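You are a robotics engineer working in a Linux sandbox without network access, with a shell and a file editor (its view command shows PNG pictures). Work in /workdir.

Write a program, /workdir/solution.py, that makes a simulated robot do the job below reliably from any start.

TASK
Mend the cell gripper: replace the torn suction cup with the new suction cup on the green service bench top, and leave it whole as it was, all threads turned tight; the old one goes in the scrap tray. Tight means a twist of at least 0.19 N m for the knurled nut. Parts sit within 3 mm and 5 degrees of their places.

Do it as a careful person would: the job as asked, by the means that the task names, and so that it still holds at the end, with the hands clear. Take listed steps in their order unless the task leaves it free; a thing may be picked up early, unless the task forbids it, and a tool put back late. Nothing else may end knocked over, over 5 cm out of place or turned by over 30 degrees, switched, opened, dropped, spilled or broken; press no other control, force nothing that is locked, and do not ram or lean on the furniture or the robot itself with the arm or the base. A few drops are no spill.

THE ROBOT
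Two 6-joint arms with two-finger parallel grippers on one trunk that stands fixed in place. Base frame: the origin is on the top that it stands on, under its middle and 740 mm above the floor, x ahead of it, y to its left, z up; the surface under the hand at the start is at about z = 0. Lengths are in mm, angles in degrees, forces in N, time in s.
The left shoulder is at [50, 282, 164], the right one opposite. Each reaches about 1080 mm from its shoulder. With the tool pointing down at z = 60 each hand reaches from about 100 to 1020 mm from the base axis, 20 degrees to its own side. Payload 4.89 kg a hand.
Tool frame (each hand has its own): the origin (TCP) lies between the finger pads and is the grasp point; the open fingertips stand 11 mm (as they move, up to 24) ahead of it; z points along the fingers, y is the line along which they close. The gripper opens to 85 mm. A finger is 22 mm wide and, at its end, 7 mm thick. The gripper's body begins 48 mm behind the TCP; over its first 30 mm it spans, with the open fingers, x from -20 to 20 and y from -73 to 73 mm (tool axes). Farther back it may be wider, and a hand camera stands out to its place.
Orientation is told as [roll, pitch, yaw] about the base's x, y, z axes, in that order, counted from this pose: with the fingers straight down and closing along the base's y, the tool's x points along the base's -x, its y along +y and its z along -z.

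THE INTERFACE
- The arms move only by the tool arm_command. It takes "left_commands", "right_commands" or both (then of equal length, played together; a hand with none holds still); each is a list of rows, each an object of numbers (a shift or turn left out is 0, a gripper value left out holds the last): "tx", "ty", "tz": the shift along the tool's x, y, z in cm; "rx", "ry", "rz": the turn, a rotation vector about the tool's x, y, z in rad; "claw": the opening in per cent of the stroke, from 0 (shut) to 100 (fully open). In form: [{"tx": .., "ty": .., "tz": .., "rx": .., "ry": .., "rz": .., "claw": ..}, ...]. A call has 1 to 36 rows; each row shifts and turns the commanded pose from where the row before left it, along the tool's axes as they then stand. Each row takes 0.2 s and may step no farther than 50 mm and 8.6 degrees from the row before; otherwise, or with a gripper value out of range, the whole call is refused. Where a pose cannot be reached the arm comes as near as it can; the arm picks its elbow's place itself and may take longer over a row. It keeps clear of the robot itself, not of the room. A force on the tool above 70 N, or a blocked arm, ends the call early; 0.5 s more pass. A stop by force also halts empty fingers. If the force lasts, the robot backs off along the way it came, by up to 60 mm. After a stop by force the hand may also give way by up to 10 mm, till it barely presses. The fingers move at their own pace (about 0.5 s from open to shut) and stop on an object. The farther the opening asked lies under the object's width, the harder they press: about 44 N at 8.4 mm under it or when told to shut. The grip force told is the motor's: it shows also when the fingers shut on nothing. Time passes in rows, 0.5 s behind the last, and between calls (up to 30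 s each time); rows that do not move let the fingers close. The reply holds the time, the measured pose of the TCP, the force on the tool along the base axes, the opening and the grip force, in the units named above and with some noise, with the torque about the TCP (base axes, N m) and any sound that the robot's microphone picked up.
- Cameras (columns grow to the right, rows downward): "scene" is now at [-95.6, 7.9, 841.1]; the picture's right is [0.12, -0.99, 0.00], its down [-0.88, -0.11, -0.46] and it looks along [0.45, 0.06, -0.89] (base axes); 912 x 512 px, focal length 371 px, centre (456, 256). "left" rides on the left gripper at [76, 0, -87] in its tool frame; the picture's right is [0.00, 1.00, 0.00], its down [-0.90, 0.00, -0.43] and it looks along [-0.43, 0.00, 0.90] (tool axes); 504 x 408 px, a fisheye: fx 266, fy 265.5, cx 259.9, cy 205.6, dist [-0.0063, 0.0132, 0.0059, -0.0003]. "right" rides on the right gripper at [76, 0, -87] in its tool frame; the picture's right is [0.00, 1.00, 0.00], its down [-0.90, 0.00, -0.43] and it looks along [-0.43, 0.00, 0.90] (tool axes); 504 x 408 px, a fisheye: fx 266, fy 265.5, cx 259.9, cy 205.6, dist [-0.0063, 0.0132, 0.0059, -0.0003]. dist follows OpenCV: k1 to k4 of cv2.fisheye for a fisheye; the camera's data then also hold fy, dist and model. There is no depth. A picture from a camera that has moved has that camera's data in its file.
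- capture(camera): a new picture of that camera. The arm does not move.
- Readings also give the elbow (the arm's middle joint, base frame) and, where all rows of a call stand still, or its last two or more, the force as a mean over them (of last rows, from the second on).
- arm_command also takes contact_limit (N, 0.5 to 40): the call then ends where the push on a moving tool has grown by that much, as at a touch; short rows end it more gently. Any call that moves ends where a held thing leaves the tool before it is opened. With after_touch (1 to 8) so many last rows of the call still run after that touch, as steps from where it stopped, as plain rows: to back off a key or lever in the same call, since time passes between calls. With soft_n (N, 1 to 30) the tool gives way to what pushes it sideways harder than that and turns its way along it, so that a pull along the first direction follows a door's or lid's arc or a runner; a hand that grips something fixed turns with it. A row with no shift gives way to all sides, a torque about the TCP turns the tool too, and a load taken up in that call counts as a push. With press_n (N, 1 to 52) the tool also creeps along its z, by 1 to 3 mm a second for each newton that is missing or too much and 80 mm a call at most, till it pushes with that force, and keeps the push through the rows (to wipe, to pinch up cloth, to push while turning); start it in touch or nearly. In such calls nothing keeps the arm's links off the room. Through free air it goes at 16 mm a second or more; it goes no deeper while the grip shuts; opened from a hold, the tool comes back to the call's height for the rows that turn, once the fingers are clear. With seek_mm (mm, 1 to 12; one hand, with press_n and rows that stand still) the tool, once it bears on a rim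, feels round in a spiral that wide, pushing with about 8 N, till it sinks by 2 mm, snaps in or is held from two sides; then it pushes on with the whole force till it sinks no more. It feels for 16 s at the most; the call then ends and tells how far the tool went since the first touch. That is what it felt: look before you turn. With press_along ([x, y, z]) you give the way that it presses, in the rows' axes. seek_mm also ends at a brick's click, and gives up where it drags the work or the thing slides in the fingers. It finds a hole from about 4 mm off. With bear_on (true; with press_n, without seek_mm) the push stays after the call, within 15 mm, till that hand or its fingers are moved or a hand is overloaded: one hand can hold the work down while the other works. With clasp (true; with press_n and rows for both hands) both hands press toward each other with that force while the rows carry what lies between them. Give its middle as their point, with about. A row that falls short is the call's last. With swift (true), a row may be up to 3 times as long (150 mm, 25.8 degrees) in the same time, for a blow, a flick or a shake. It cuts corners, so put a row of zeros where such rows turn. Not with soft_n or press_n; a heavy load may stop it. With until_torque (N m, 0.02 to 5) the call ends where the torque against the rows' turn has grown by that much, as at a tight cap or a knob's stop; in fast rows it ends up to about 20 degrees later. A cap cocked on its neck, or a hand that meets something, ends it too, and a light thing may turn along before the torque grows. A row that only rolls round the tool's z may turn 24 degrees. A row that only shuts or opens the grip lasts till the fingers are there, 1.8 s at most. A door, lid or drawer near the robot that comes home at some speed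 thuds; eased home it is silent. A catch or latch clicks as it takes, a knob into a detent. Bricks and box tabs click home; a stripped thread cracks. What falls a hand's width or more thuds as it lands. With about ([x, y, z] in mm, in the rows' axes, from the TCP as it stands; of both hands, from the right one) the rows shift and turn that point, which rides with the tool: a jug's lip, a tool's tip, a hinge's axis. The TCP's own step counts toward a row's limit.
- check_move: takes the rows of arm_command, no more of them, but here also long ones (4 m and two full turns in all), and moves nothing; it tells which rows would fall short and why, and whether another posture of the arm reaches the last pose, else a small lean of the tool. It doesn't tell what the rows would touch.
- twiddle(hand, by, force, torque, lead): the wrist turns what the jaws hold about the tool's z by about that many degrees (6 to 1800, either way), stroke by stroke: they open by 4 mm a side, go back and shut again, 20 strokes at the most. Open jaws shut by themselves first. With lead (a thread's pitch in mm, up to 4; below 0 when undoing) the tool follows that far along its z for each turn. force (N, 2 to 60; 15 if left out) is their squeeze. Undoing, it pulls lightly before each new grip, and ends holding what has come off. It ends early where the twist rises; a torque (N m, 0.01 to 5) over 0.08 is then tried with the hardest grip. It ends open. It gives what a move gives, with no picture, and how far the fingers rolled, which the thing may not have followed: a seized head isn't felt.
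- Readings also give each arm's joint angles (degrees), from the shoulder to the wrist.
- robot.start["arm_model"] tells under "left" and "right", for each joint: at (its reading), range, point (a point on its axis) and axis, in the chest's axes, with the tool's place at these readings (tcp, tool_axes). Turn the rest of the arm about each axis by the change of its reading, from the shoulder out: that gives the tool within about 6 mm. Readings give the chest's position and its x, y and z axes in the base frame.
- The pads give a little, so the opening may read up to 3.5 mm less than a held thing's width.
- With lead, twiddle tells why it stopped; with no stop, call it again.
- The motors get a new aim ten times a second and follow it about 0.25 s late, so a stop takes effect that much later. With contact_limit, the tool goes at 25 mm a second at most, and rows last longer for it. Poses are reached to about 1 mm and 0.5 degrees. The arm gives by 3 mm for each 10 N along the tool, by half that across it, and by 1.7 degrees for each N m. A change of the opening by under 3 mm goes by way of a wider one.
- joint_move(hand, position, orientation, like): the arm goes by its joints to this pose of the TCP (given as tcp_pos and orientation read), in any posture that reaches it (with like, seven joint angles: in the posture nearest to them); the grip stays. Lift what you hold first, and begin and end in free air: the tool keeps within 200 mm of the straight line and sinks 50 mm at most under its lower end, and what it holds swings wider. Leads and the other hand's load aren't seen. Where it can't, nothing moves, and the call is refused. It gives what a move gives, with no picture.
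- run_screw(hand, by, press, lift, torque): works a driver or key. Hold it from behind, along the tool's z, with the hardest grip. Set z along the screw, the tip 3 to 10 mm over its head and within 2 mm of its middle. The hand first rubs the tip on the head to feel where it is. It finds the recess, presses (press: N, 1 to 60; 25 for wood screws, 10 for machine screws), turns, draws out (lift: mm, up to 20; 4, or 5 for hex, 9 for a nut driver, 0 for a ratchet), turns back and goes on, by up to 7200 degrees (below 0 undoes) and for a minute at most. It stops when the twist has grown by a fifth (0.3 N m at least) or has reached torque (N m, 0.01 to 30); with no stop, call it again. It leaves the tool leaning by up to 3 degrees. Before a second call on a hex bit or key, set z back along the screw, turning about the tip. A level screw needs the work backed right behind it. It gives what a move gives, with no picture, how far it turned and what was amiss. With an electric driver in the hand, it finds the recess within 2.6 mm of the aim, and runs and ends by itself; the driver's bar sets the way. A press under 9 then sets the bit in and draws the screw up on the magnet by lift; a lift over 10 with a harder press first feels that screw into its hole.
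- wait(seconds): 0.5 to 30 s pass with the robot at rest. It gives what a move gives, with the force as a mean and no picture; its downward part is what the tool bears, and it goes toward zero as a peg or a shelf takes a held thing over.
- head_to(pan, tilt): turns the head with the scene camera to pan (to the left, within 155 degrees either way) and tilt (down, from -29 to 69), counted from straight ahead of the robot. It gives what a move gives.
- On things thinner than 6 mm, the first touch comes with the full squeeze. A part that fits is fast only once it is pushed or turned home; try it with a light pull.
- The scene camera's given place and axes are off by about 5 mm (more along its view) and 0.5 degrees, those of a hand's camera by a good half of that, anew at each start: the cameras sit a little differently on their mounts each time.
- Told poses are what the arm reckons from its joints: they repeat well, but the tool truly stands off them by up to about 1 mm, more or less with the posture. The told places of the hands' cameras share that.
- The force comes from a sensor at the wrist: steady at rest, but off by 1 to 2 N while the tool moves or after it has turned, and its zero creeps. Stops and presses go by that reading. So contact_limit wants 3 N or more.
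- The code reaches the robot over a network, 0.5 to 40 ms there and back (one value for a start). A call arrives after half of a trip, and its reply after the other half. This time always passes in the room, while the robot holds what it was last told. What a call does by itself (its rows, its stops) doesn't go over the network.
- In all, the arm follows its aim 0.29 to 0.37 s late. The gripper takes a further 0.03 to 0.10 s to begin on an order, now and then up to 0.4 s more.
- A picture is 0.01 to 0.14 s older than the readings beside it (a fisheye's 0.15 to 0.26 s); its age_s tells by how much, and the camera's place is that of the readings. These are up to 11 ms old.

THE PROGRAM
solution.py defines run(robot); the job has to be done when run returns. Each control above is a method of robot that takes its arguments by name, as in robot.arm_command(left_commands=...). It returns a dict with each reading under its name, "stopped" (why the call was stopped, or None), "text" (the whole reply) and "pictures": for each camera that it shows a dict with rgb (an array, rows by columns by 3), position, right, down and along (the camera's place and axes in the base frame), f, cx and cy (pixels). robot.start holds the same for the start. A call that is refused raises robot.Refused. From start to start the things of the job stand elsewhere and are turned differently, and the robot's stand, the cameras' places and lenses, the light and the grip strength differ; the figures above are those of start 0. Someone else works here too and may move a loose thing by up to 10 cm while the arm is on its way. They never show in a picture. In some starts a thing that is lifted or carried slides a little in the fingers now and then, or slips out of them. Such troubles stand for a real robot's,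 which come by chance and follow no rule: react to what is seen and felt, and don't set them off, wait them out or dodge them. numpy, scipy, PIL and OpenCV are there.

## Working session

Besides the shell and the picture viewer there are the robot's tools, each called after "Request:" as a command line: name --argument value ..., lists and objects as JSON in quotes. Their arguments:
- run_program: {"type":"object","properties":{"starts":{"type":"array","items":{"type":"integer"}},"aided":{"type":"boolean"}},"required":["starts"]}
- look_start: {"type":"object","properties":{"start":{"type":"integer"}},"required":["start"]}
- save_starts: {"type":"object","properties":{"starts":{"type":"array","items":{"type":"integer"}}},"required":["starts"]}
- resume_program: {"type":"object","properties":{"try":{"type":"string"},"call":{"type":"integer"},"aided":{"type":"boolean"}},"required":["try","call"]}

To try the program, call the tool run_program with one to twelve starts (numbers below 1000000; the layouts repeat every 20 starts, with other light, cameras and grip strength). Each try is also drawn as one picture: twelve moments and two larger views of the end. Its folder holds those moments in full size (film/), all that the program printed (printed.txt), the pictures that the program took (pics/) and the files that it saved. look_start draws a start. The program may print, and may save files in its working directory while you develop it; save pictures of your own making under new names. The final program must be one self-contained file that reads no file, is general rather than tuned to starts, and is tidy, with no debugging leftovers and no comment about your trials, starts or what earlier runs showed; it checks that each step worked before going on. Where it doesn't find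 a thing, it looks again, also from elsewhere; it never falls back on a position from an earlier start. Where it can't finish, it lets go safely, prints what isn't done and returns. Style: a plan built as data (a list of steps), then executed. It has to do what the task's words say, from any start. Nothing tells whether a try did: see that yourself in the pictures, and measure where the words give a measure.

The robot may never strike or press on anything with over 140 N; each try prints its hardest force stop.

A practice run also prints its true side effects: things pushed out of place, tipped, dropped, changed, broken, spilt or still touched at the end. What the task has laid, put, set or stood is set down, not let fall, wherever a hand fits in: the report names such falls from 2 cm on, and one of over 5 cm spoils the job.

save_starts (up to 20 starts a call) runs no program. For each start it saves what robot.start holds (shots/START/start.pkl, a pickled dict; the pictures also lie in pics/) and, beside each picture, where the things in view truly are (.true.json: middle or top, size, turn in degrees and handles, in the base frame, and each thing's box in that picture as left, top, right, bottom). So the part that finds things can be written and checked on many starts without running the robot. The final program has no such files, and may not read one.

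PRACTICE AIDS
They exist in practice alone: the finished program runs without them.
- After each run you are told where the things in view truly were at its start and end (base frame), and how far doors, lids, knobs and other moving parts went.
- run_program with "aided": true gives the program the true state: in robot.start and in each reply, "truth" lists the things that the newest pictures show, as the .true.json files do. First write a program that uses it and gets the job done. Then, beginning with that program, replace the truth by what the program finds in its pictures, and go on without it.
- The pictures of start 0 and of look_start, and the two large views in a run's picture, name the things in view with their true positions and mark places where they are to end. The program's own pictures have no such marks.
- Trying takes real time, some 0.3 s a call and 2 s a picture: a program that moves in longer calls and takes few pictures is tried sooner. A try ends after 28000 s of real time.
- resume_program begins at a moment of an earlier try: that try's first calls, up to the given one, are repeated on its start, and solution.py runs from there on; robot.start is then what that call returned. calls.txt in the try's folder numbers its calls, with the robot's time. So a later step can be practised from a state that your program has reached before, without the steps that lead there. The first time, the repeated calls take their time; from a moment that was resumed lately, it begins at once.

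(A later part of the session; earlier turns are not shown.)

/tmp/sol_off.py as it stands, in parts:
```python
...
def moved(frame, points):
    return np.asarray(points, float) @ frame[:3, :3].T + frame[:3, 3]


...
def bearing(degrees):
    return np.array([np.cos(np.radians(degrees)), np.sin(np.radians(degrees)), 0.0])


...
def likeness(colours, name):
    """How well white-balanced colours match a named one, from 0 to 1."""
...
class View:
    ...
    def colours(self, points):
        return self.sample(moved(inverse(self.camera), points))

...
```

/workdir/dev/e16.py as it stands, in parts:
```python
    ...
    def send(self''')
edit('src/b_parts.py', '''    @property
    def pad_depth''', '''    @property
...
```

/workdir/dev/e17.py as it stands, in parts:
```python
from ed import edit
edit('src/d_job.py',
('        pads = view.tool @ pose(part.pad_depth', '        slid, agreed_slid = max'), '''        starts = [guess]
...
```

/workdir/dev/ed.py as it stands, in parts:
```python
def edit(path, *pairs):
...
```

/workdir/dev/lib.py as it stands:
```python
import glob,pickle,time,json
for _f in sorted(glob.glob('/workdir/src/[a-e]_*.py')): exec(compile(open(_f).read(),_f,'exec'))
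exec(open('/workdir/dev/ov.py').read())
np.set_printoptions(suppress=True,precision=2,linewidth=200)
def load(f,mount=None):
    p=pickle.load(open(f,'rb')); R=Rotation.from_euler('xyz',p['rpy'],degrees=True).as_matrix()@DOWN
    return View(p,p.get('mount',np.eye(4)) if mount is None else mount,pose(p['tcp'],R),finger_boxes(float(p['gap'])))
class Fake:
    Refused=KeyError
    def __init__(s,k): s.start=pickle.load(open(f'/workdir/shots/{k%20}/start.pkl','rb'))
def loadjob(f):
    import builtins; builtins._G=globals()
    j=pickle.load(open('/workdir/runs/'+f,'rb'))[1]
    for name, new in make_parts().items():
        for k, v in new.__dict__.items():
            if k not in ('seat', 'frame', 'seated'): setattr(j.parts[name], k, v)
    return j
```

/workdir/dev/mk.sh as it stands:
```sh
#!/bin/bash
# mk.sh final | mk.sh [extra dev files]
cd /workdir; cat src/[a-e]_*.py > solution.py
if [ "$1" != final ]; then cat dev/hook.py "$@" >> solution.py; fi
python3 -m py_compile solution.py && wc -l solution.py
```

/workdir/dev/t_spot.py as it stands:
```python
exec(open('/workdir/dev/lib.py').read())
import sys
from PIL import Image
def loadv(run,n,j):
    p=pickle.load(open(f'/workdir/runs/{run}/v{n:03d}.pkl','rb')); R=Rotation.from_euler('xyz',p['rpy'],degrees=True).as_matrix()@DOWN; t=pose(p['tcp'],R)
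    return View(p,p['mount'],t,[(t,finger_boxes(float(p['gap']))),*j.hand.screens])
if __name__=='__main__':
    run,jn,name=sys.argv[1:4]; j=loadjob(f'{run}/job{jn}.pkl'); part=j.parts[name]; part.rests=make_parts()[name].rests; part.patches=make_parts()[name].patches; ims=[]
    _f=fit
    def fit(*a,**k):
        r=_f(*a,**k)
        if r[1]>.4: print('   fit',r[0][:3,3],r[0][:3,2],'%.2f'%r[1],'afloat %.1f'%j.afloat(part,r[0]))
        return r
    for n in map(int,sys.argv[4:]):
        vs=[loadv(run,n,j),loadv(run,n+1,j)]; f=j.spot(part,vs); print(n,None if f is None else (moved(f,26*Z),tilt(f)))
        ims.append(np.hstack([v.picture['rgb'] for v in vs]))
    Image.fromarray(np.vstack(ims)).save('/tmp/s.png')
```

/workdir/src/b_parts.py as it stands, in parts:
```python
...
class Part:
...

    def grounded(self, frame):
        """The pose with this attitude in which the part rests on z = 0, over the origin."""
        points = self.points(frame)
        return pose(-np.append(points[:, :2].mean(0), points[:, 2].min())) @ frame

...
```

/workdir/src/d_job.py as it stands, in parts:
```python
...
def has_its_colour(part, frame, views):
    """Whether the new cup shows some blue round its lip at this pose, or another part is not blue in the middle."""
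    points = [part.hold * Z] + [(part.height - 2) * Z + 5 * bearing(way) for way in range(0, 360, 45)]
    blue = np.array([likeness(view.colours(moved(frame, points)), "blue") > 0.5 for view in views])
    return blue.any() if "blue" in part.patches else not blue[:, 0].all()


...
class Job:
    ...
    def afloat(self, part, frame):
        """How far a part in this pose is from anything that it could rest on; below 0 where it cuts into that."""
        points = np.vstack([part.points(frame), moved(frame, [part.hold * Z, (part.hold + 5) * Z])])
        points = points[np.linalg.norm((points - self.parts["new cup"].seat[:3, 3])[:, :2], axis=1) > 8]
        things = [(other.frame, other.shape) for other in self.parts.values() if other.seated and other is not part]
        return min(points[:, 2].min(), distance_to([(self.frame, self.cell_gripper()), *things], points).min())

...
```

```bash
cd /workdir; tail -n +41 /tmp/reg0.txt; echo; tail -n +20 /tmp/reg1.txt; grep -E 'PIC v0(2[6-9]|3[0-9]|4[0-8])|< spot|!!' runs/049_start708/log.txt | awk '$1>300' | cut -c1-130 | sed -n 1,60p
```

```text
036_start312 10 plate None [1.0, 1.0]
036_start316 7 tray True [3.4, 3.4]
036_start316 13 plate None [1.0, 1.0]
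pairs 515

045_start619 86 nut True [9.6, 9.6]
045_start619 94 nut True [5.0, 5.0]
045_start619 108 nut True [124.3, 124.3]
045_start619 122 nut True [6.5, 6.5]
045_start619 130 nut True [540.9, 540.9]
045_start619 132 nut True [8.8, 8.8]
045_start619 140 nut True [7.6, None]
045_start619 152 nut True [17.3, None]
045_start619 166 nut True [7.0, 7.0]
045_start619 176 nut True [11.6, 11.6]
045_start619 184 nut True [8.3, 8.3]
045_start619 198 nut True [125.6, 125.6]
045_start619 212 nut True [7.0, 7.0]
045_start619 222 nut True [12.7, 12.7]
045_start619 230 nut True [6.2, 6.2]
045_start619 244 nut True [121.1, 121.1]
045_start619 258 nut True [7.3, 7.3]
045_start619 268 nut True [9.4, 9.4]
045_start619 274 nut True [536.9, 536.9]
045_start619 284 nut True [116.1, 116.1]
045_start619 298 nut True [6.9, 6.9]
045_start619 310 nut True [5.8, 5.8]
045_start619 324 nut True [121.2, 121.2]
045_start619 338 nut True [6.0, 6.0]
045_start619 346 nut True [10.9, 10.9]
045_start619 354 nut True [9.5, 9.5]
045_start619 362 nut True [5.9, 5.9]
045_start619 374 nut True [16.5, None]
045_start619 388 nut True [6.8, 6.8]
045_start619 396 nut True [8.6, 8.6]
045_start619 404 nut True [10.0, 10.0]
045_start619 412 nut True [5.8, 5.8]
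045_start619 426 nut True [202.8, 202.8]
045_start619 440 nut True [6.5, 6.5]
045_start619 450 nut True [10.0, 10.0]
045_start619 458 nut True [6.0, 6.0]
045_start619 472 nut True [122.0, 122.0]
045_start619 486 nut True [7.6, 7.6]
045_start619 496 nut True [9.4, 9.4]
045_start619 504 nut True [5.5, 5.5]
045_start619 516 nut True [16.2, None]
045_start619 524 nut True [126.3, 126.3]
036_start301 11 nut True [3.7, 3.7]
036_start301 41 nut None [3.7, None]
036_start301 43 nut True [4.7, 4.6]
036_start305 7 tray True [3.2, 3.2]
 304.2    PIC v026 suct [341, 24, 26] t0 y-46.0; reta [659, 3, 10] t0 y-95.0; knur [288, -28, 8] t0 y-49.0; torn [419, -169, 30] t
 313.3    !! DROP new cup [402.8, -10.1, 190.2]
 319.2    !! carry Setback('the new cup slipped out of the fingers')
 319.2   !! seat Setback('the new cup slipped out of the fingers')
 323.9      PIC v027 suct [509, 32, 9] t96 y-150.0; reta [659, 3, 10] t0 y-95.0; knur [288, -28, 8] t0 y-49.0; torn [419, -169, 30
 326.0      PIC v028 suct [509, 32, 9] t96 y-150.0; reta [659, 3, 10] t0 y-95.0; knur [288, -28, 8] t0 y-49.0; torn [419, -169, 30
 326.0     < spot <[390.9  95.1 108.4] tilt 94.2 yaw -143.2>
 331.9      PIC v029 suct [509, 32, 9] t96 y-150.0; reta [659, 3, 10] t0 y-95.0; knur [288, -28, 8] t0 y-49.0; torn [419, -169, 30
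 334.0      PIC v030 suct [509, 32, 9] t96 y-150.0; reta [659, 3, 10] t0 y-95.0; knur [288, -28, 8] t0 y-49.0; torn [419, -169, 30
 334.0     < spot <[417.5 -86.6 103.2] tilt 90.5 yaw 178.9>
 340.1      PIC v031 suct [509, 32, 9] t96 y-150.0; reta [659, 3, 10] t0 y-95.0; knur [288, -28, 8] t0 y-49.0; torn [419, -169, 30
 342.3      PIC v032 suct [509, 32, 9] t96 y-150.0; reta [659, 3, 10] t0 y-95.0; knur [288, -28, 8] t0 y-49.0; torn [419, -169, 30
 349.0      PIC v033 suct [509, 32, 9] t96 y-150.0; reta [659, 3, 10] t0 y-95.0; knur [288, -28, 8] t0 y-49.0; torn [419, -169, 30
 351.1      PIC v034 suct [509, 32, 9] t96 y-150.0; reta [659, 3, 10] t0 y-95.0; knur [288, -28, 8] t0 y-49.0; torn [419, -169, 30
 358.9      PIC v035 suct [509, 32, 9] t96 y-150.0; reta [659, 3, 10] t0 y-95.0; knur [288, -28, 8] t0 y-49.0; torn [419, -169, 30
 361.2      PIC v036 suct [509, 32, 9] t96 y-150.0; reta [659, 3, 10] t0 y-95.0; knur [288, -28, 8] t0 y-49.0; torn [419, -169, 30
 371.2      PIC v037 suct [509, 32, 9] t96 y-150.0; reta [659, 3, 10] t0 y-95.0; knur [288, -28, 8] t0 y-49.0; torn [419, -169, 30
 373.4      PIC v038 suct [509, 32, 9] t96 y-150.0; reta [659, 3, 10] t0 y-95.0; knur [288, -28, 8] t0 y-49.0; torn [419, -169, 30
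 380.4      PIC v039 suct [509, 32, 9] t96 y-150.0; reta [659, 3, 10] t0 y-95.0; knur [288, -28, 8] t0 y-49.0; torn [419, -169, 30
 382.5      PIC v040 suct [509, 32, 9] t96 y-150.0; reta [659, 3, 10] t0 y-95.0; knur [288, -28, 8] t0 y-49.0; torn [419, -169, 30
 382.5     < spot <[532.5  22.2   5.8] tilt 80.1 yaw -104.8>
 388.1      PIC v041 suct [509, 32, 9] t96 y-150.0; reta [659, 3, 10] t0 y-95.0; knur [288, -28, 8] t0 y-49.0; torn [419, -169, 30
 390.2      PIC v042 suct [509, 32, 9] t96 y-150.0; reta [659, 3, 10] t0 y-95.0; knur [288, -28, 8] t0 y-49.0; torn [419, -169, 30
 397.2      PIC v043 suct [509, 32, 9] t96 y-150.0; reta [659, 3, 10] t0 y-95.0; knur [288, -28, 8] t0 y-49.0; torn [419, -169, 30
 399.4      PIC v044 suct [509, 32, 9] t96 y-150.0; reta [659, 3, 10] t0 y-95.0; knur [288, -28, 8] t0 y-49.0; torn [419, -169, 30
 409.5      PIC v045 suct [509, 32, 9] t96 y-150.0; reta [659, 3, 10] t0 y-95.0; knur [288, -28, 8] t0 y-49.0; torn [419, -169, 30
 411.6      PIC v046 suct [509, 32, 9] t96 y-150.0; reta [659, 3, 10] t0 y-95.0; knur [288, -28, 8] t0 y-49.0; torn [419, -169, 30
 411.6     < spot <[533.   20.6   8.3] tilt 87.7 yaw -114.6>
 425.4    PIC v047 suct [509, 32, 9] t96 y-150.0; reta [659, 3, 10] t0 y-95.0; knur [288, -28, 8] t0 y-49.0; torn [419, -169, 30] 
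 452.8    !! stand_aside Setback('the new cup slipped out of the fingers')
 452.8   !! seat Setback('the new cup slipped out of the fingers')
 458.5      PIC v048 suct [607, -73, 9] t96 y31.0; reta [659, 3, 10] t0 y-95.0; knur [288, -28, 8] t0 y-49.0; torn [419, -169, 30]
 460.6     < spot <[610.5 -99.5  10.2] tilt 92.8 yaw -173.0>
 470.0     < spot <[610.9 -99.5   7.5] tilt 85.2 yaw -173.1>
 524.3     < spot <[576.3  20.9   0.1] tilt 0.0 yaw 167.6>
 579.0     < spot <[659.7   2.7   0.1] tilt 0.0 yaw 84.9>
 633.9     < spot <[288.4 -28.3  -0. ] tilt 0.0 yaw 174.7>
```

```bash
cd /workdir; python3 dev/t_spot.py 049_start708 $(grep SAVED runs/049_start708/log.txt | grep 'new cup' | head -1 | awk '{print $3}') 'new cup' 27 29 45
```

```text
   fit [418.49  58.21  64.  ] [-0.  0.  1.] 0.96 afloat -17.7
   fit [452.27  83.47  81.83] [-0.71 -0.53  0.48] 0.73 afloat -5.3
   fit [433.09  93.91  71.04] [-0.3  -0.72  0.63] 0.70 afloat -6.1
   fit [452.82  87.9   92.07] [-0.73 -0.63  0.27] 0.65 afloat -4.4
   fit [390.94  95.12 108.38] [ 0.6  -0.8  -0.07] 0.65 afloat -4.7
   fit [416.3   60.77 151.46] [ 0.04 -0.05 -1.  ] 0.61 afloat -6.2
   fit [418.27 -37.88  64.34] [ 0. -0.  1.] 0.95 afloat -17.4
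   fit [418.49  58.23  63.98] [-0.  0.  1.] 0.96 afloat -17.7
   fit [409.92  52.2   66.41] [0.4  0.28 0.87] 0.47 afloat -17.1
   fit [418.24 -37.87  64.36] [ 0. -0.  1.] 0.94 afloat -17.3
27 (array([433.86,  71.58,  99.13]), 74.25120614792694)
   fit [418.29  78.96  64.44] [ 0. -0.  1.] 0.94 afloat -17.3
   fit [418.46 -37.24  64.96] [-0. -0.  1.] 1.00 afloat -16.7
   fit [419.3  -77.24  72.49] [-0.02  0.79  0.61] 0.85 afloat -4.6
   fit [425.15 -76.31  72.49] [-0.14  0.78  0.61] 0.63 afloat -4.7
   fit [404.58 -84.6  102.84] [0.28 0.96 0.  ] 0.62 afloat -3.4
   fit [417.48 -86.59 103.2 ] [ 0.02  1.   -0.01] 0.92 afloat -3.1
   fit [417.47 -38.66 152.47] [ 0.02  0.03 -1.  ] 0.92 afloat -5.9
   fit [418.31  78.96  64.39] [ 0. -0.  1.] 0.95 afloat -17.3
   fit [400.81  78.77  61.66] [ 0.99  0.04 -0.12] 0.42 afloat -17.8
   fit [418.37  58.44  64.48] [-0. -0.  1.] 0.91 afloat -17.2
   fit [418.46 -37.24  64.96] [-0. -0.  1.] 1.00 afloat -16.7
   fit [415.07 -25.7   68.59] [ 0.15 -0.54  0.83] 0.58 afloat -16.5
   fit [418.34 -15.97  86.75] [ 0. -1. -0.] 0.42 afloat -4.4
   fit [418.4  -36.93 107.89] [-0.   -0.02 -1.  ] 0.76 afloat -16.7
29 (array([418.  , -60.6 , 102.95]), 90.54104663467542)
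   fit [418.89  58.31  64.34] [-0.  0.  1.] 0.99 afloat -17.4
   fit [418.68 -37.51  64.19] [-0.   -0.01  1.  ] 0.97 afloat -17.5
   fit [419.14  78.85  63.97] [-0.02  0.    1.  ] 0.94 afloat -17.8
   fit [424.35  64.35  69.81] [-0.25  0.66  0.7 ] 0.41 afloat -16.0
   fit [418.7  -37.48  64.22] [-0.   -0.01  1.  ] 0.97 afloat -17.4
   fit [418.84 -37.18  64.19] [-0.01 -0.02  1.  ] 0.97 afloat -17.4
   fit [421.07 -35.41 107.13] [-0.12 -0.11 -0.99] 0.44 afloat -14.4
45 None
```

View /tmp/s.png

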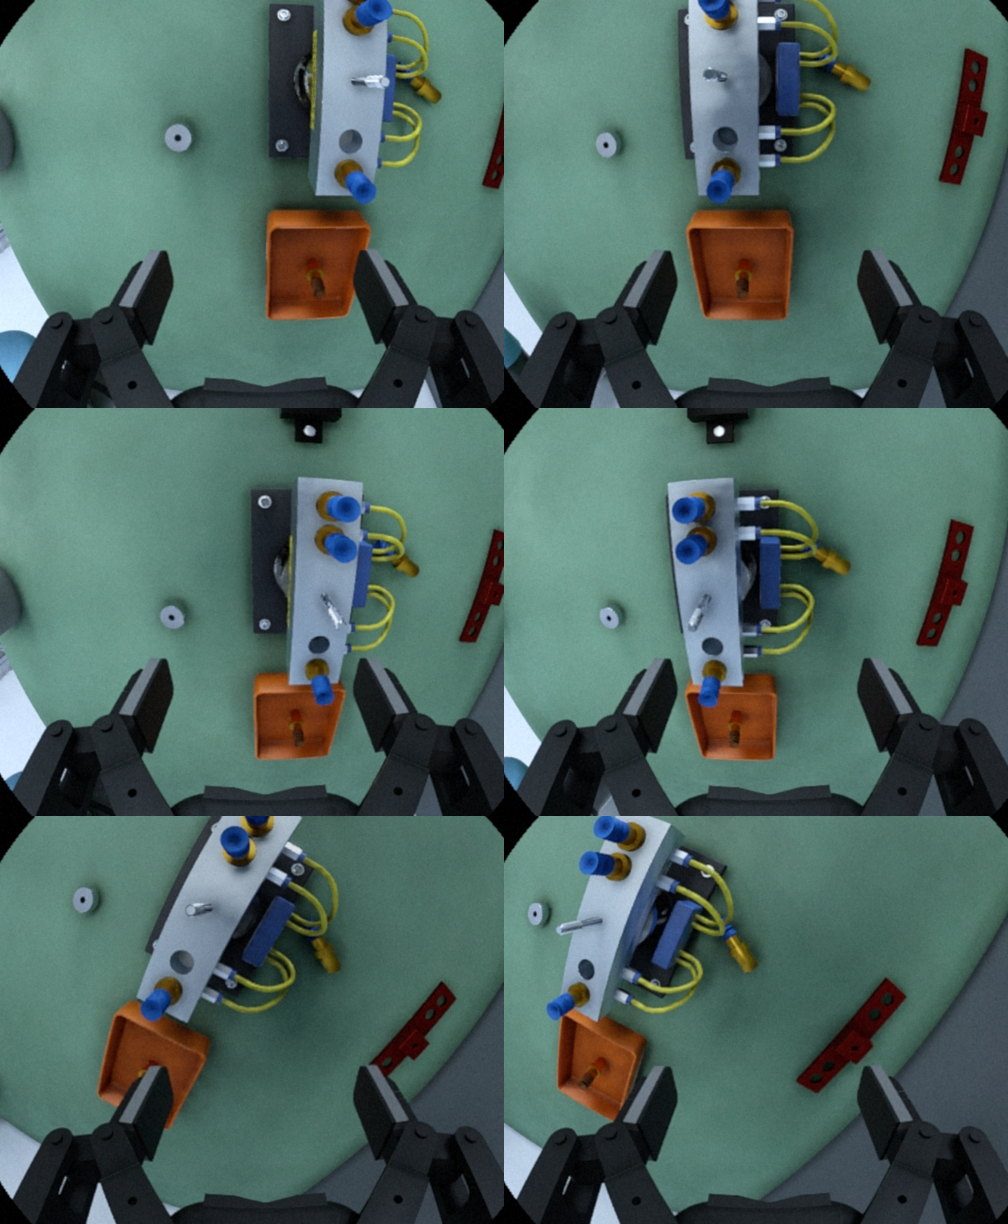

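```bash
cd /workdir; kill -- -$(cat /tmp/bash_jobs.1000/46c4e0e7c49d/pid) 2>/dev/null; grep -h 'cup' /tmp/reg1.txt; tail -3 /tmp/reg1.txt; python3 - <<'EOF'
import sys; sys.path.insert(0,'dev')
from ed import edit
edit('src/b_parts.py','''    def grounded(self, frame):''','''    def core(self, frame):
        """Points inside the part: the one where it is gripped, then a ring just under its top."""
        ring = [(self.height - 2) * Z + 5 * bearing(way) for way in range(0, 360, 45)]
        return moved(frame, [self.hold * Z, *ring])

    def grounded(self, frame):''')
edit('src/d_job.py',
'''    points = [part.hold * Z] + [(part.height - 2) * Z + 5 * bearing(way) for way in range(0, 360, 45)]
    blue = np.array([likeness(view.colours(moved(frame, points)), "blue") > 0.5 for view in views])
''','''    blue = np.array([likeness(view.colours(part.core(frame)), "blue") > 0.5 for view in views])
''',
'moved(frame, [part.hold * Z, (part.hold + 5) * Z])])','part.core(frame)])')
EOF
cat src/[a-d]_*.py > /tmp/sol_off.py; export OMP_NUM_THREADS=1 OPENBLAS_NUM_THREADS=1
python3 dev/t_spot.py 049_start708 $(grep SAVED runs/049_start708/log.txt | grep 'new cup' | head -1 | awk '{print $3}') 'new cup' 27 29 31 35 39 48 | grep -v fit &
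python3 dev/off1114.py | grep -v 'fit from' > /tmp/o.txt; wait; cat /tmp/o.txt
```

```text
036_start301 41 nut None [3.7, None]
036_start301 43 nut True [4.7, 4.6]
036_start305 7 tray True [3.2, 3.2]
27 None
29 None
31 (array([510.55,  31.68,   9.01]), 92.30842621283922)
35 (array([509.11,  31.79,  10.42]), 79.31882179895655)
39 (array([509.72,  30.95,   9.24]), 88.80014828158228)
48 (array([607.35, -73.77,   8.95]), 92.81565917535042)
[318.4 -28.5   0. ] 0.9181201550387597 [-0.   1.3 -1.9]
[49, 53] (array([247.2,  88.3,  26. ]), 0.00011459347208369784) 6.6s
[154, 157] False 3.2s
[185, 188] False 4.3s
[194, 197] (array([246.4,  88.5,  26. ]), 0.00011459665254114654) 5.6s
[217, 220] (array([256.9,  71.7,  26. ]), 179.74199144219514) 5.9s
[227, 230] (array([256.4,  72.3,  26.2]), 177.8564425238901) 7.6s
[236, 239] (array([257. ,  72.1,  26.1]), 179.21126571979661) 6.7s
[245, 248] (array([256.3,  71.1,  30.1]), 178.77897082946546) 10.5s
[253, 257] (array([255.6,  71.9,  26. ]), 179.74955192845135) 9.1s
[261, 264] (array([257. ,  72.2,  29.4]), 179.061144139715) 6.4s
[270, 273] (array([257.1,  71.9,  26.1]), 179.46760584849096) 5.0s
[277, 280] (array([257. ,  72.1,  26. ]), 179.61058808321914) 7.0s
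[287, 290] False 5.3s
[295, 298] (array([256.5,  72.3,  26.1]), 179.2126067468097) 5.6s
[305, 308] False 2.3s
[314, 317] False 3.3s
```

```bash
cd /workdir; dev/mk.sh final; awk 'length>120' solution.py; cp solution.py /tmp/final_071.py; rm -rf /tmp/src_071; cp -r src /tmp/src_071; md5sum solution.py; pgrep -af t_reg
```

```text
1518 solution.py
930840e6ef745393a823d71d90a65d89  solution.py
```

Request:
run_program --starts '[1210,1211,1212,1213,1214,1215,1216,1217,1218,1219]'

```text
start 1210: the program ran to its end; ended at 592 s after 428 calls; force stops 0; side effects: none; picture: runs/071_start1210/film.png
truly, at the start (base frame, mm): suction cup middle [418.0, 59.0, 90.0], turned -90.0 degrees; suction cup middle [418.0, 80.0, 90.0], turned -90.0 degrees; suction cup middle [278.0, 103.0, 26.0], turned -21.0 degrees; suction cup middle [418.0, -37.0, 90.0], turned -90.0 degrees; retaining plate middle [418.0, 21.0, 98.0], turned -90.0 degrees; knurled nut middle [418.0, 21.0, 115.0], turned -90.0 degrees; torn suction cup middle [418.0, -17.0, 90.0], turned -90.0 degrees; grip scrap top [458.0, -101.0, 4.0], turned -179.0 degrees; scrap tray middle [458.0, -101.0, 18.0], turned -179.0 degrees; battery cell middle [404.0, 511.0, 37.0], turned 107.0 degrees; battery cell middle [404.0, 543.0, 37.0], turned 40.0 degrees
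truly, at the end (base frame, mm): suction cup middle [418.0, 59.0, 90.0], turned -90.0 degrees; suction cup middle [418.0, 79.0, 90.0], turned -90.0 degrees; suction cup middle [418.0, -18.0, 90.0], turned -30.0 degrees; suction cup middle [418.0, -38.0, 90.0], turned -90.0 degrees; retaining plate middle [417.0, 21.0, 98.0], turned -90.0 degrees; knurled nut middle [418.0, 21.0, 115.0], turned -113.0 degrees; torn suction cup middle [460.0, -114.0, 30.0], turned -89.0 degrees; grip scrap top [458.0, -101.0, 4.0], turned -179.0 degrees; scrap tray middle [458.0, -101.0, 18.0], turned -179.0 degrees
The nut is tight at 0.36 N m.
The cell gripper is mended.

start 1211: the program ran to its end; ended at 556 s after 413 calls; force stops 0; side effects: none; picture: runs/071_start1211/film.png
truly, at the start (base frame, mm): suction cup middle [418.0, 59.0, 90.0], turned -90.0 degrees; suction cup middle [418.0, 80.0, 90.0], turned -90.0 degrees; suction cup middle [316.0, -42.0, 26.0], turned 140.0 degrees; suction cup middle [418.0, -37.0, 90.0], turned -90.0 degrees; retaining plate middle [418.0, 21.0, 98.0], turned -90.0 degrees; knurled nut middle [418.0, 21.0, 115.0], turned -90.0 degrees; torn suction cup middle [418.0, -17.0, 90.0], turned -90.0 degrees; grip scrap top [418.0, -169.0, 4.0], turned -90.0 degrees; scrap tray middle [418.0, -169.0, 18.0], turned -90.0 degrees
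truly, at the end (base frame, mm): suction cup middle [418.0, 59.0, 90.0], turned -90.0 degrees; suction cup middle [418.0, 80.0, 90.0], turned -90.0 degrees; suction cup middle [418.0, -17.0, 90.0], turned 141.0 degrees; suction cup middle [418.0, -38.0, 90.0], turned -90.0 degrees; retaining plate middle [418.0, 21.0, 98.0], turned -90.0 degrees; knurled nut middle [418.0, 21.0, 115.0], turned -113.0 degrees; torn suction cup middle [418.0, -170.0, 30.0], turned -113.0 degrees; grip scrap top [418.0, -169.0, 4.0], turned -90.0 degrees; scrap tray middle [418.0, -169.0, 18.0], turned -90.0 degrees
The nut is tight at 0.32 N m.
The cell gripper is mended.

start 1212: the program ran to its end; ended at 592 s after 414 calls; force stops 0; side effects: none; picture: runs/071_start1212/film.png
truly, at the start (base frame, mm): suction cup middle [268.0, 9.0, 90.0], turned -90.0 degrees; suction cup middle [268.0, 30.0, 90.0], turned -90.0 degrees; suction cup middle [369.0, 40.0, 26.0], turned 92.0 degrees; suction cup middle [268.0, -87.0, 90.0], turned -90.0 degrees; retaining plate middle [268.0, -29.0, 98.0], turned -90.0 degrees; knurled nut middle [268.0, -29.0, 115.0], turned -90.0 degrees; torn suction cup middle [268.0, -67.0, 90.0], turned -90.0 degrees; grip scrap top [268.0, -219.0, 4.0], turned -90.0 degrees; scrap tray middle [268.0, -219.0, 18.0], turned -90.0 degrees
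truly, at the end (base frame, mm): suction cup middle [268.0, 9.0, 90.0], turned -90.0 degrees; suction cup middle [268.0, 29.0, 90.0], turned -90.0 degrees; suction cup middle [267.0, -67.0, 90.0], turned 123.0 degrees; suction cup middle [268.0, -88.0, 90.0], turned -90.0 degrees; retaining plate middle [268.0, -30.0, 98.0], turned -90.0 degrees; knurled nut middle [268.0, -29.0, 115.0], turned -80.0 degrees; torn suction cup middle [269.0, -220.0, 30.0], turned -99.0 degrees; grip scrap top [268.0, -219.0, 4.0], turned -90.0 degrees; scrap tray middle [268.0, -219.0, 18.0], turned -90.0 degrees
The nut is tight at 0.27 N m.
The cell gripper is mended.

start 1213: the program ran to its end; ended at 592 s after 435 calls; force stops 0; side effects: none; picture: runs/071_start1213/film.png
truly, at the start (base frame, mm): suction cup middle [368.0, 9.0, 90.0], turned -90.0 degrees; suction cup middle [368.0, 30.0, 90.0], turned -90.0 degrees; suction cup middle [344.0, 166.0, 27.0], turned 140.0 degrees; suction cup middle [368.0, -87.0, 90.0], turned -90.0 degrees; retaining plate middle [368.0, -29.0, 98.0], turned -90.0 degrees; knurled nut middle [368.0, -29.0, 115.0], turned -90.0 degrees; torn suction cup middle [368.0, -67.0, 90.0], turned -90.0 degrees; grip scrap top [368.0, -219.0, 4.0], turned -90.0 degrees; battery cell middle [354.0, 461.0, 37.0], turned 107.0 degrees; scrap tray middle [368.0, -219.0, 18.0], turned -90.0 degrees; battery cell middle [354.0, 493.0, 37.0], turned 40.0 degrees; battery cell middle [290.0, 461.0, 37.0], turned 65.0 degrees
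truly, at the end (base frame, mm): suction cup middle [368.0, 9.0, 90.0], turned -90.0 degrees; suction cup middle [368.0, 30.0, 90.0], turned -90.0 degrees; suction cup middle [368.0, -67.0, 90.0], turned 88.0 degrees; suction cup middle [368.0, -87.0, 90.0], turned -90.0 degrees; retaining plate middle [369.0, -29.0, 98.0], turned -90.0 degrees; knurled nut middle [368.0, -29.0, 115.0], turned -107.0 degrees; torn suction cup middle [368.0, -219.0, 30.0], turned -113.0 degrees; grip scrap top [368.0, -219.0, 4.0], turned -90.0 degrees; scrap tray middle [368.0, -219.0, 18.0], turned -90.0 degrees
The nut is tight at 0.32 N m.
The cell gripper is mended.

start 1214: the program ran to its end; ended at 564 s after 411 calls; force stops 0; side effects: none; picture: runs/071_start1214/film.png
truly, at the start (base frame, mm): suction cup middle [318.0, 9.0, 90.0], turned -90.0 degrees; suction cup middle [318.0, 30.0, 90.0], turned -90.0 degrees; suction cup middle [246.0, 88.0, 26.0], turned -140.0 degrees; suction cup middle [318.0, -87.0, 90.0], turned -90.0 degrees; retaining plate middle [318.0, -29.0, 98.0], turned -90.0 degrees; knurled nut middle [318.0, -29.0, 115.0], turned -90.0 degrees; torn suction cup middle [318.0, -67.0, 90.0], turned -90.0 degrees; grip scrap top [361.0, -165.0, 4.0], turned -165.0 degrees; scrap tray middle [361.0, -165.0, 18.0], turned -165.0 degrees
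truly, at the end (base frame, mm): suction cup middle [318.0, 9.0, 90.0], turned -90.0 degrees; suction cup middle [318.0, 30.0, 90.0], turned -90.0 degrees; suction cup middle [318.0, -67.0, 90.0], turned -150.0 degrees; suction cup middle [318.0, -88.0, 90.0], turned -90.0 degrees; retaining plate middle [317.0, -29.0, 98.0], turned -90.0 degrees; knurled nut middle [318.0, -29.0, 115.0], turned -138.0 degrees; torn suction cup middle [361.0, -166.0, 30.0], turned -95.0 degrees; grip scrap top [361.0, -165.0, 4.0], turned -165.0 degrees; scrap tray middle [361.0, -165.0, 18.0], turned -165.0 degrees
The nut is tight at 0.36 N m.
The cell gripper is mended.

start 1215: the program ran to its end; ended at 575 s after 412 calls; force stops 0; side effects: none; picture: runs/071_start1215/film.png
truly, at the start (base frame, mm): suction cup middle [268.0, 59.0, 90.0], turned -90.0 degrees; suction cup middle [268.0, 80.0, 90.0], turned -90.0 degrees; suction cup middle [165.0, -38.0, 26.0], turned -149.0 degrees; suction cup middle [268.0, -37.0, 90.0], turned -90.0 degrees; retaining plate middle [268.0, 21.0, 98.0], turned -90.0 degrees; knurled nut middle [268.0, 21.0, 115.0], turned -90.0 degrees; torn suction cup middle [268.0, -17.0, 90.0], turned -90.0 degrees; grip scrap top [253.0, -129.0, 4.0], turned 4.0 degrees
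truly, at the end (base frame, mm): suction cup middle [268.0, 59.0, 90.0], turned -90.0 degrees; suction cup middle [268.0, 79.0, 90.0], turned -90.0 degrees; suction cup middle [269.0, -17.0, 90.0], turned 161.0 degrees; suction cup middle [268.0, -38.0, 90.0], turned -90.0 degrees; retaining plate middle [268.0, 21.0, 98.0], turned -90.0 degrees; knurled nut middle [268.0, 21.0, 115.0], turned -108.0 degrees; torn suction cup middle [254.0, -130.0, 30.0], turned -105.0 degrees; grip scrap top [253.0, -129.0, 4.0], turned 4.0 degrees; scrap tray middle [253.0, -129.0, 18.0], turned 4.0 degrees
The nut is tight at 0.31 N m.
The cell gripper is mended.

start 1216: the program ran to its end; ended at 594 s after 427 calls; force stops 0; side effects: none; picture: runs/071_start1216/film.png
truly, at the start (base frame, mm): suction cup middle [418.0, -41.0, 90.0], turned -90.0 degrees; suction cup middle [418.0, -20.0, 90.0], turned -90.0 degrees; suction cup middle [479.0, -10.0, 26.0], turned 81.0 degrees; suction cup middle [418.0, -137.0, 90.0], turned -90.0 degrees; retaining plate middle [418.0, -79.0, 98.0], turned -90.0 degrees; knurled nut middle [418.0, -79.0, 115.0], turned -90.0 degrees; torn suction cup middle [418.0, -117.0, 90.0], turned -90.0 degrees; grip scrap top [418.0, -269.0, 4.0], turned -90.0 degrees; scrap tray middle [418.0, -269.0, 18.0], turned -90.0 degrees; battery cell middle [404.0, 411.0, 37.0], turned 107.0 degrees
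truly, at the end (base frame, mm): suction cup middle [418.0, -41.0, 90.0], turned -90.0 degrees; suction cup middle [418.0, -20.0, 90.0], turned -90.0 degrees; suction cup middle [418.0, -117.0, 90.0], turned 101.0 degrees; suction cup middle [418.0, -137.0, 90.0], turned -90.0 degrees; retaining plate middle [418.0, -79.0, 98.0], turned -90.0 degrees; knurled nut middle [418.0, -79.0, 115.0], turned -133.0 degrees; torn suction cup middle [418.0, -269.0, 30.0], turned -100.0 degrees; grip scrap top [418.0, -269.0, 4.0], turned -90.0 degrees; scrap tray middle [418.0, -269.0, 18.0], turned -90.0 degrees
put the retaining plate back: the plate is no longer where it was seen
The nut is tight at 0.44 N m.
The cell gripper is mended.

start 1217: the program ran to its end; ended at 556 s after 415 calls; force stops 0; side effects: none; picture: runs/071_start1217/film.png
truly, at the start (base frame, mm): suction cup middle [318.0, 59.0, 90.0], turned -90.0 degrees; suction cup middle [318.0, 80.0, 90.0], turned -90.0 degrees; suction cup middle [234.0, 156.0, 26.0], turned 115.0 degrees; suction cup middle [318.0, -37.0, 90.0], turned -90.0 degrees; retaining plate middle [318.0, 21.0, 98.0], turned -90.0 degrees; knurled nut middle [318.0, 21.0, 115.0], turned -90.0 degrees; torn suction cup middle [318.0, -17.0, 90.0], turned -90.0 degrees; grip scrap top [318.0, -169.0, 4.0], turned -90.0 degrees; scrap tray middle [318.0, -169.0, 18.0], turned -90.0 degrees
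truly, at the end (base frame, mm): suction cup middle [318.0, 59.0, 90.0], turned -90.0 degrees; suction cup middle [318.0, 79.0, 90.0], turned -90.0 degrees; suction cup middle [319.0, -17.0, 90.0], turned 26.0 degrees; suction cup middle [318.0, -38.0, 90.0], turned -90.0 degrees; retaining plate middle [318.0, 21.0, 98.0], turned -90.0 degrees; knurled nut middle [318.0, 21.0, 115.0], turned -112.0 degrees; torn suction cup middle [319.0, -169.0, 30.0], turned -100.0 degrees; grip scrap top [318.0, -169.0, 4.0], turned -90.0 degrees; scrap tray middle [318.0, -169.0, 18.0], turned -90.0 degrees
The nut is tight at 0.32 N m.
The cell gripper is mended.

start 1218: the program ran to its end; ended at 626 s after 456 calls; force stops 0; side effects: none; picture: runs/071_start1218/film.png
truly, at the start (base frame, mm): suction cup middle [368.0, 9.0, 90.0], turned -90.0 degrees; suction cup middle [368.0, 30.0, 90.0], turned -90.0 degrees; suction cup middle [236.0, 108.0, 26.0], turned 47.0 degrees; suction cup middle [368.0, -87.0, 90.0], turned -90.0 degrees; retaining plate middle [368.0, -29.0, 98.0], turned -90.0 degrees; knurled nut middle [368.0, -29.0, 115.0], turned -90.0 degrees; torn suction cup middle [368.0, -67.0, 90.0], turned -90.0 degrees; grip scrap top [368.0, -219.0, 4.0], turned -90.0 degrees; scrap tray middle [368.0, -219.0, 18.0], turned -90.0 degrees
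truly, at the end (base frame, mm): suction cup middle [368.0, 9.0, 90.0], turned -90.0 degrees; suction cup middle [368.0, 29.0, 90.0], turned -90.0 degrees; suction cup middle [367.0, -68.0, 90.0], turned 32.0 degrees; suction cup middle [368.0, -88.0, 90.0], turned -90.0 degrees; retaining plate middle [368.0, -29.0, 98.0], turned -90.0 degrees; knurled nut middle [368.0, -29.0, 115.0], turned -129.0 degrees; torn suction cup middle [370.0, -219.0, 30.0], turned -85.0 degrees; grip scrap top [368.0, -219.0, 4.0], turned -90.0 degrees; scrap tray middle [368.0, -219.0, 18.0], turned -90.0 degrees
seat the new cup: the new cup slipped out of the fingers
seat the new cup: the new cup slipped out of the fingers
The nut is tight at 0.32 N m.
The cell gripper is mended.

start 1219: the program ran to its end; ended at 650 s after 472 calls; force stops 0; side effects: none; picture: runs/071_start1219/film.png
truly, at the start (base frame, mm): suction cup middle [318.0, 59.0, 90.0], turned -90.0 degrees; suction cup middle [318.0, 80.0, 90.0], turned -90.0 degrees; suction cup middle [260.0, -42.0, 26.0], turned -4.0 degrees; suction cup middle [318.0, -37.0, 90.0], turned -90.0 degrees; retaining plate middle [318.0, 21.0, 98.0], turned -90.0 degrees; knurled nut middle [318.0, 21.0, 115.0], turned -90.0 degrees; torn suction cup middle [318.0, -17.0, 90.0], turned -90.0 degrees; grip scrap top [318.0, -169.0, 4.0], turned -90.0 degrees; scrap tray middle [318.0, -169.0, 18.0], turned -90.0 degrees
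truly, at the end (base frame, mm): suction cup middle [318.0, 59.0, 90.0], turned -90.0 degrees; suction cup middle [318.0, 80.0, 90.0], turned -90.0 degrees; suction cup middle [318.0, -16.0, 90.0], turned 48.0 degrees; suction cup middle [318.0, -37.0, 90.0], turned -90.0 degrees; retaining plate middle [319.0, 21.0, 98.0], turned -90.0 degrees; knurled nut middle [318.0, 21.0, 115.0], turned -106.0 degrees; torn suction cup middle [319.0, -169.0, 30.0], turned -100.0 degrees; grip scrap top [318.0, -169.0, 4.0], turned -90.0 degrees; scrap tray middle [318.0, -169.0, 18.0], turned -90.0 degrees
put the retaining plate back: the plate is no longer where it was seen
The nut is tight at 0.35 N m.
The cell gripper is mended.
```

```bash
cd /workdir; md5sum solution.py; wc -l solution.py; ls | head -30
```

```text
930840e6ef745393a823d71d90a65d89  solution.py
1518 solution.py
__pycache__
dev
pics
runs
shots
solution.py
src
start0
```

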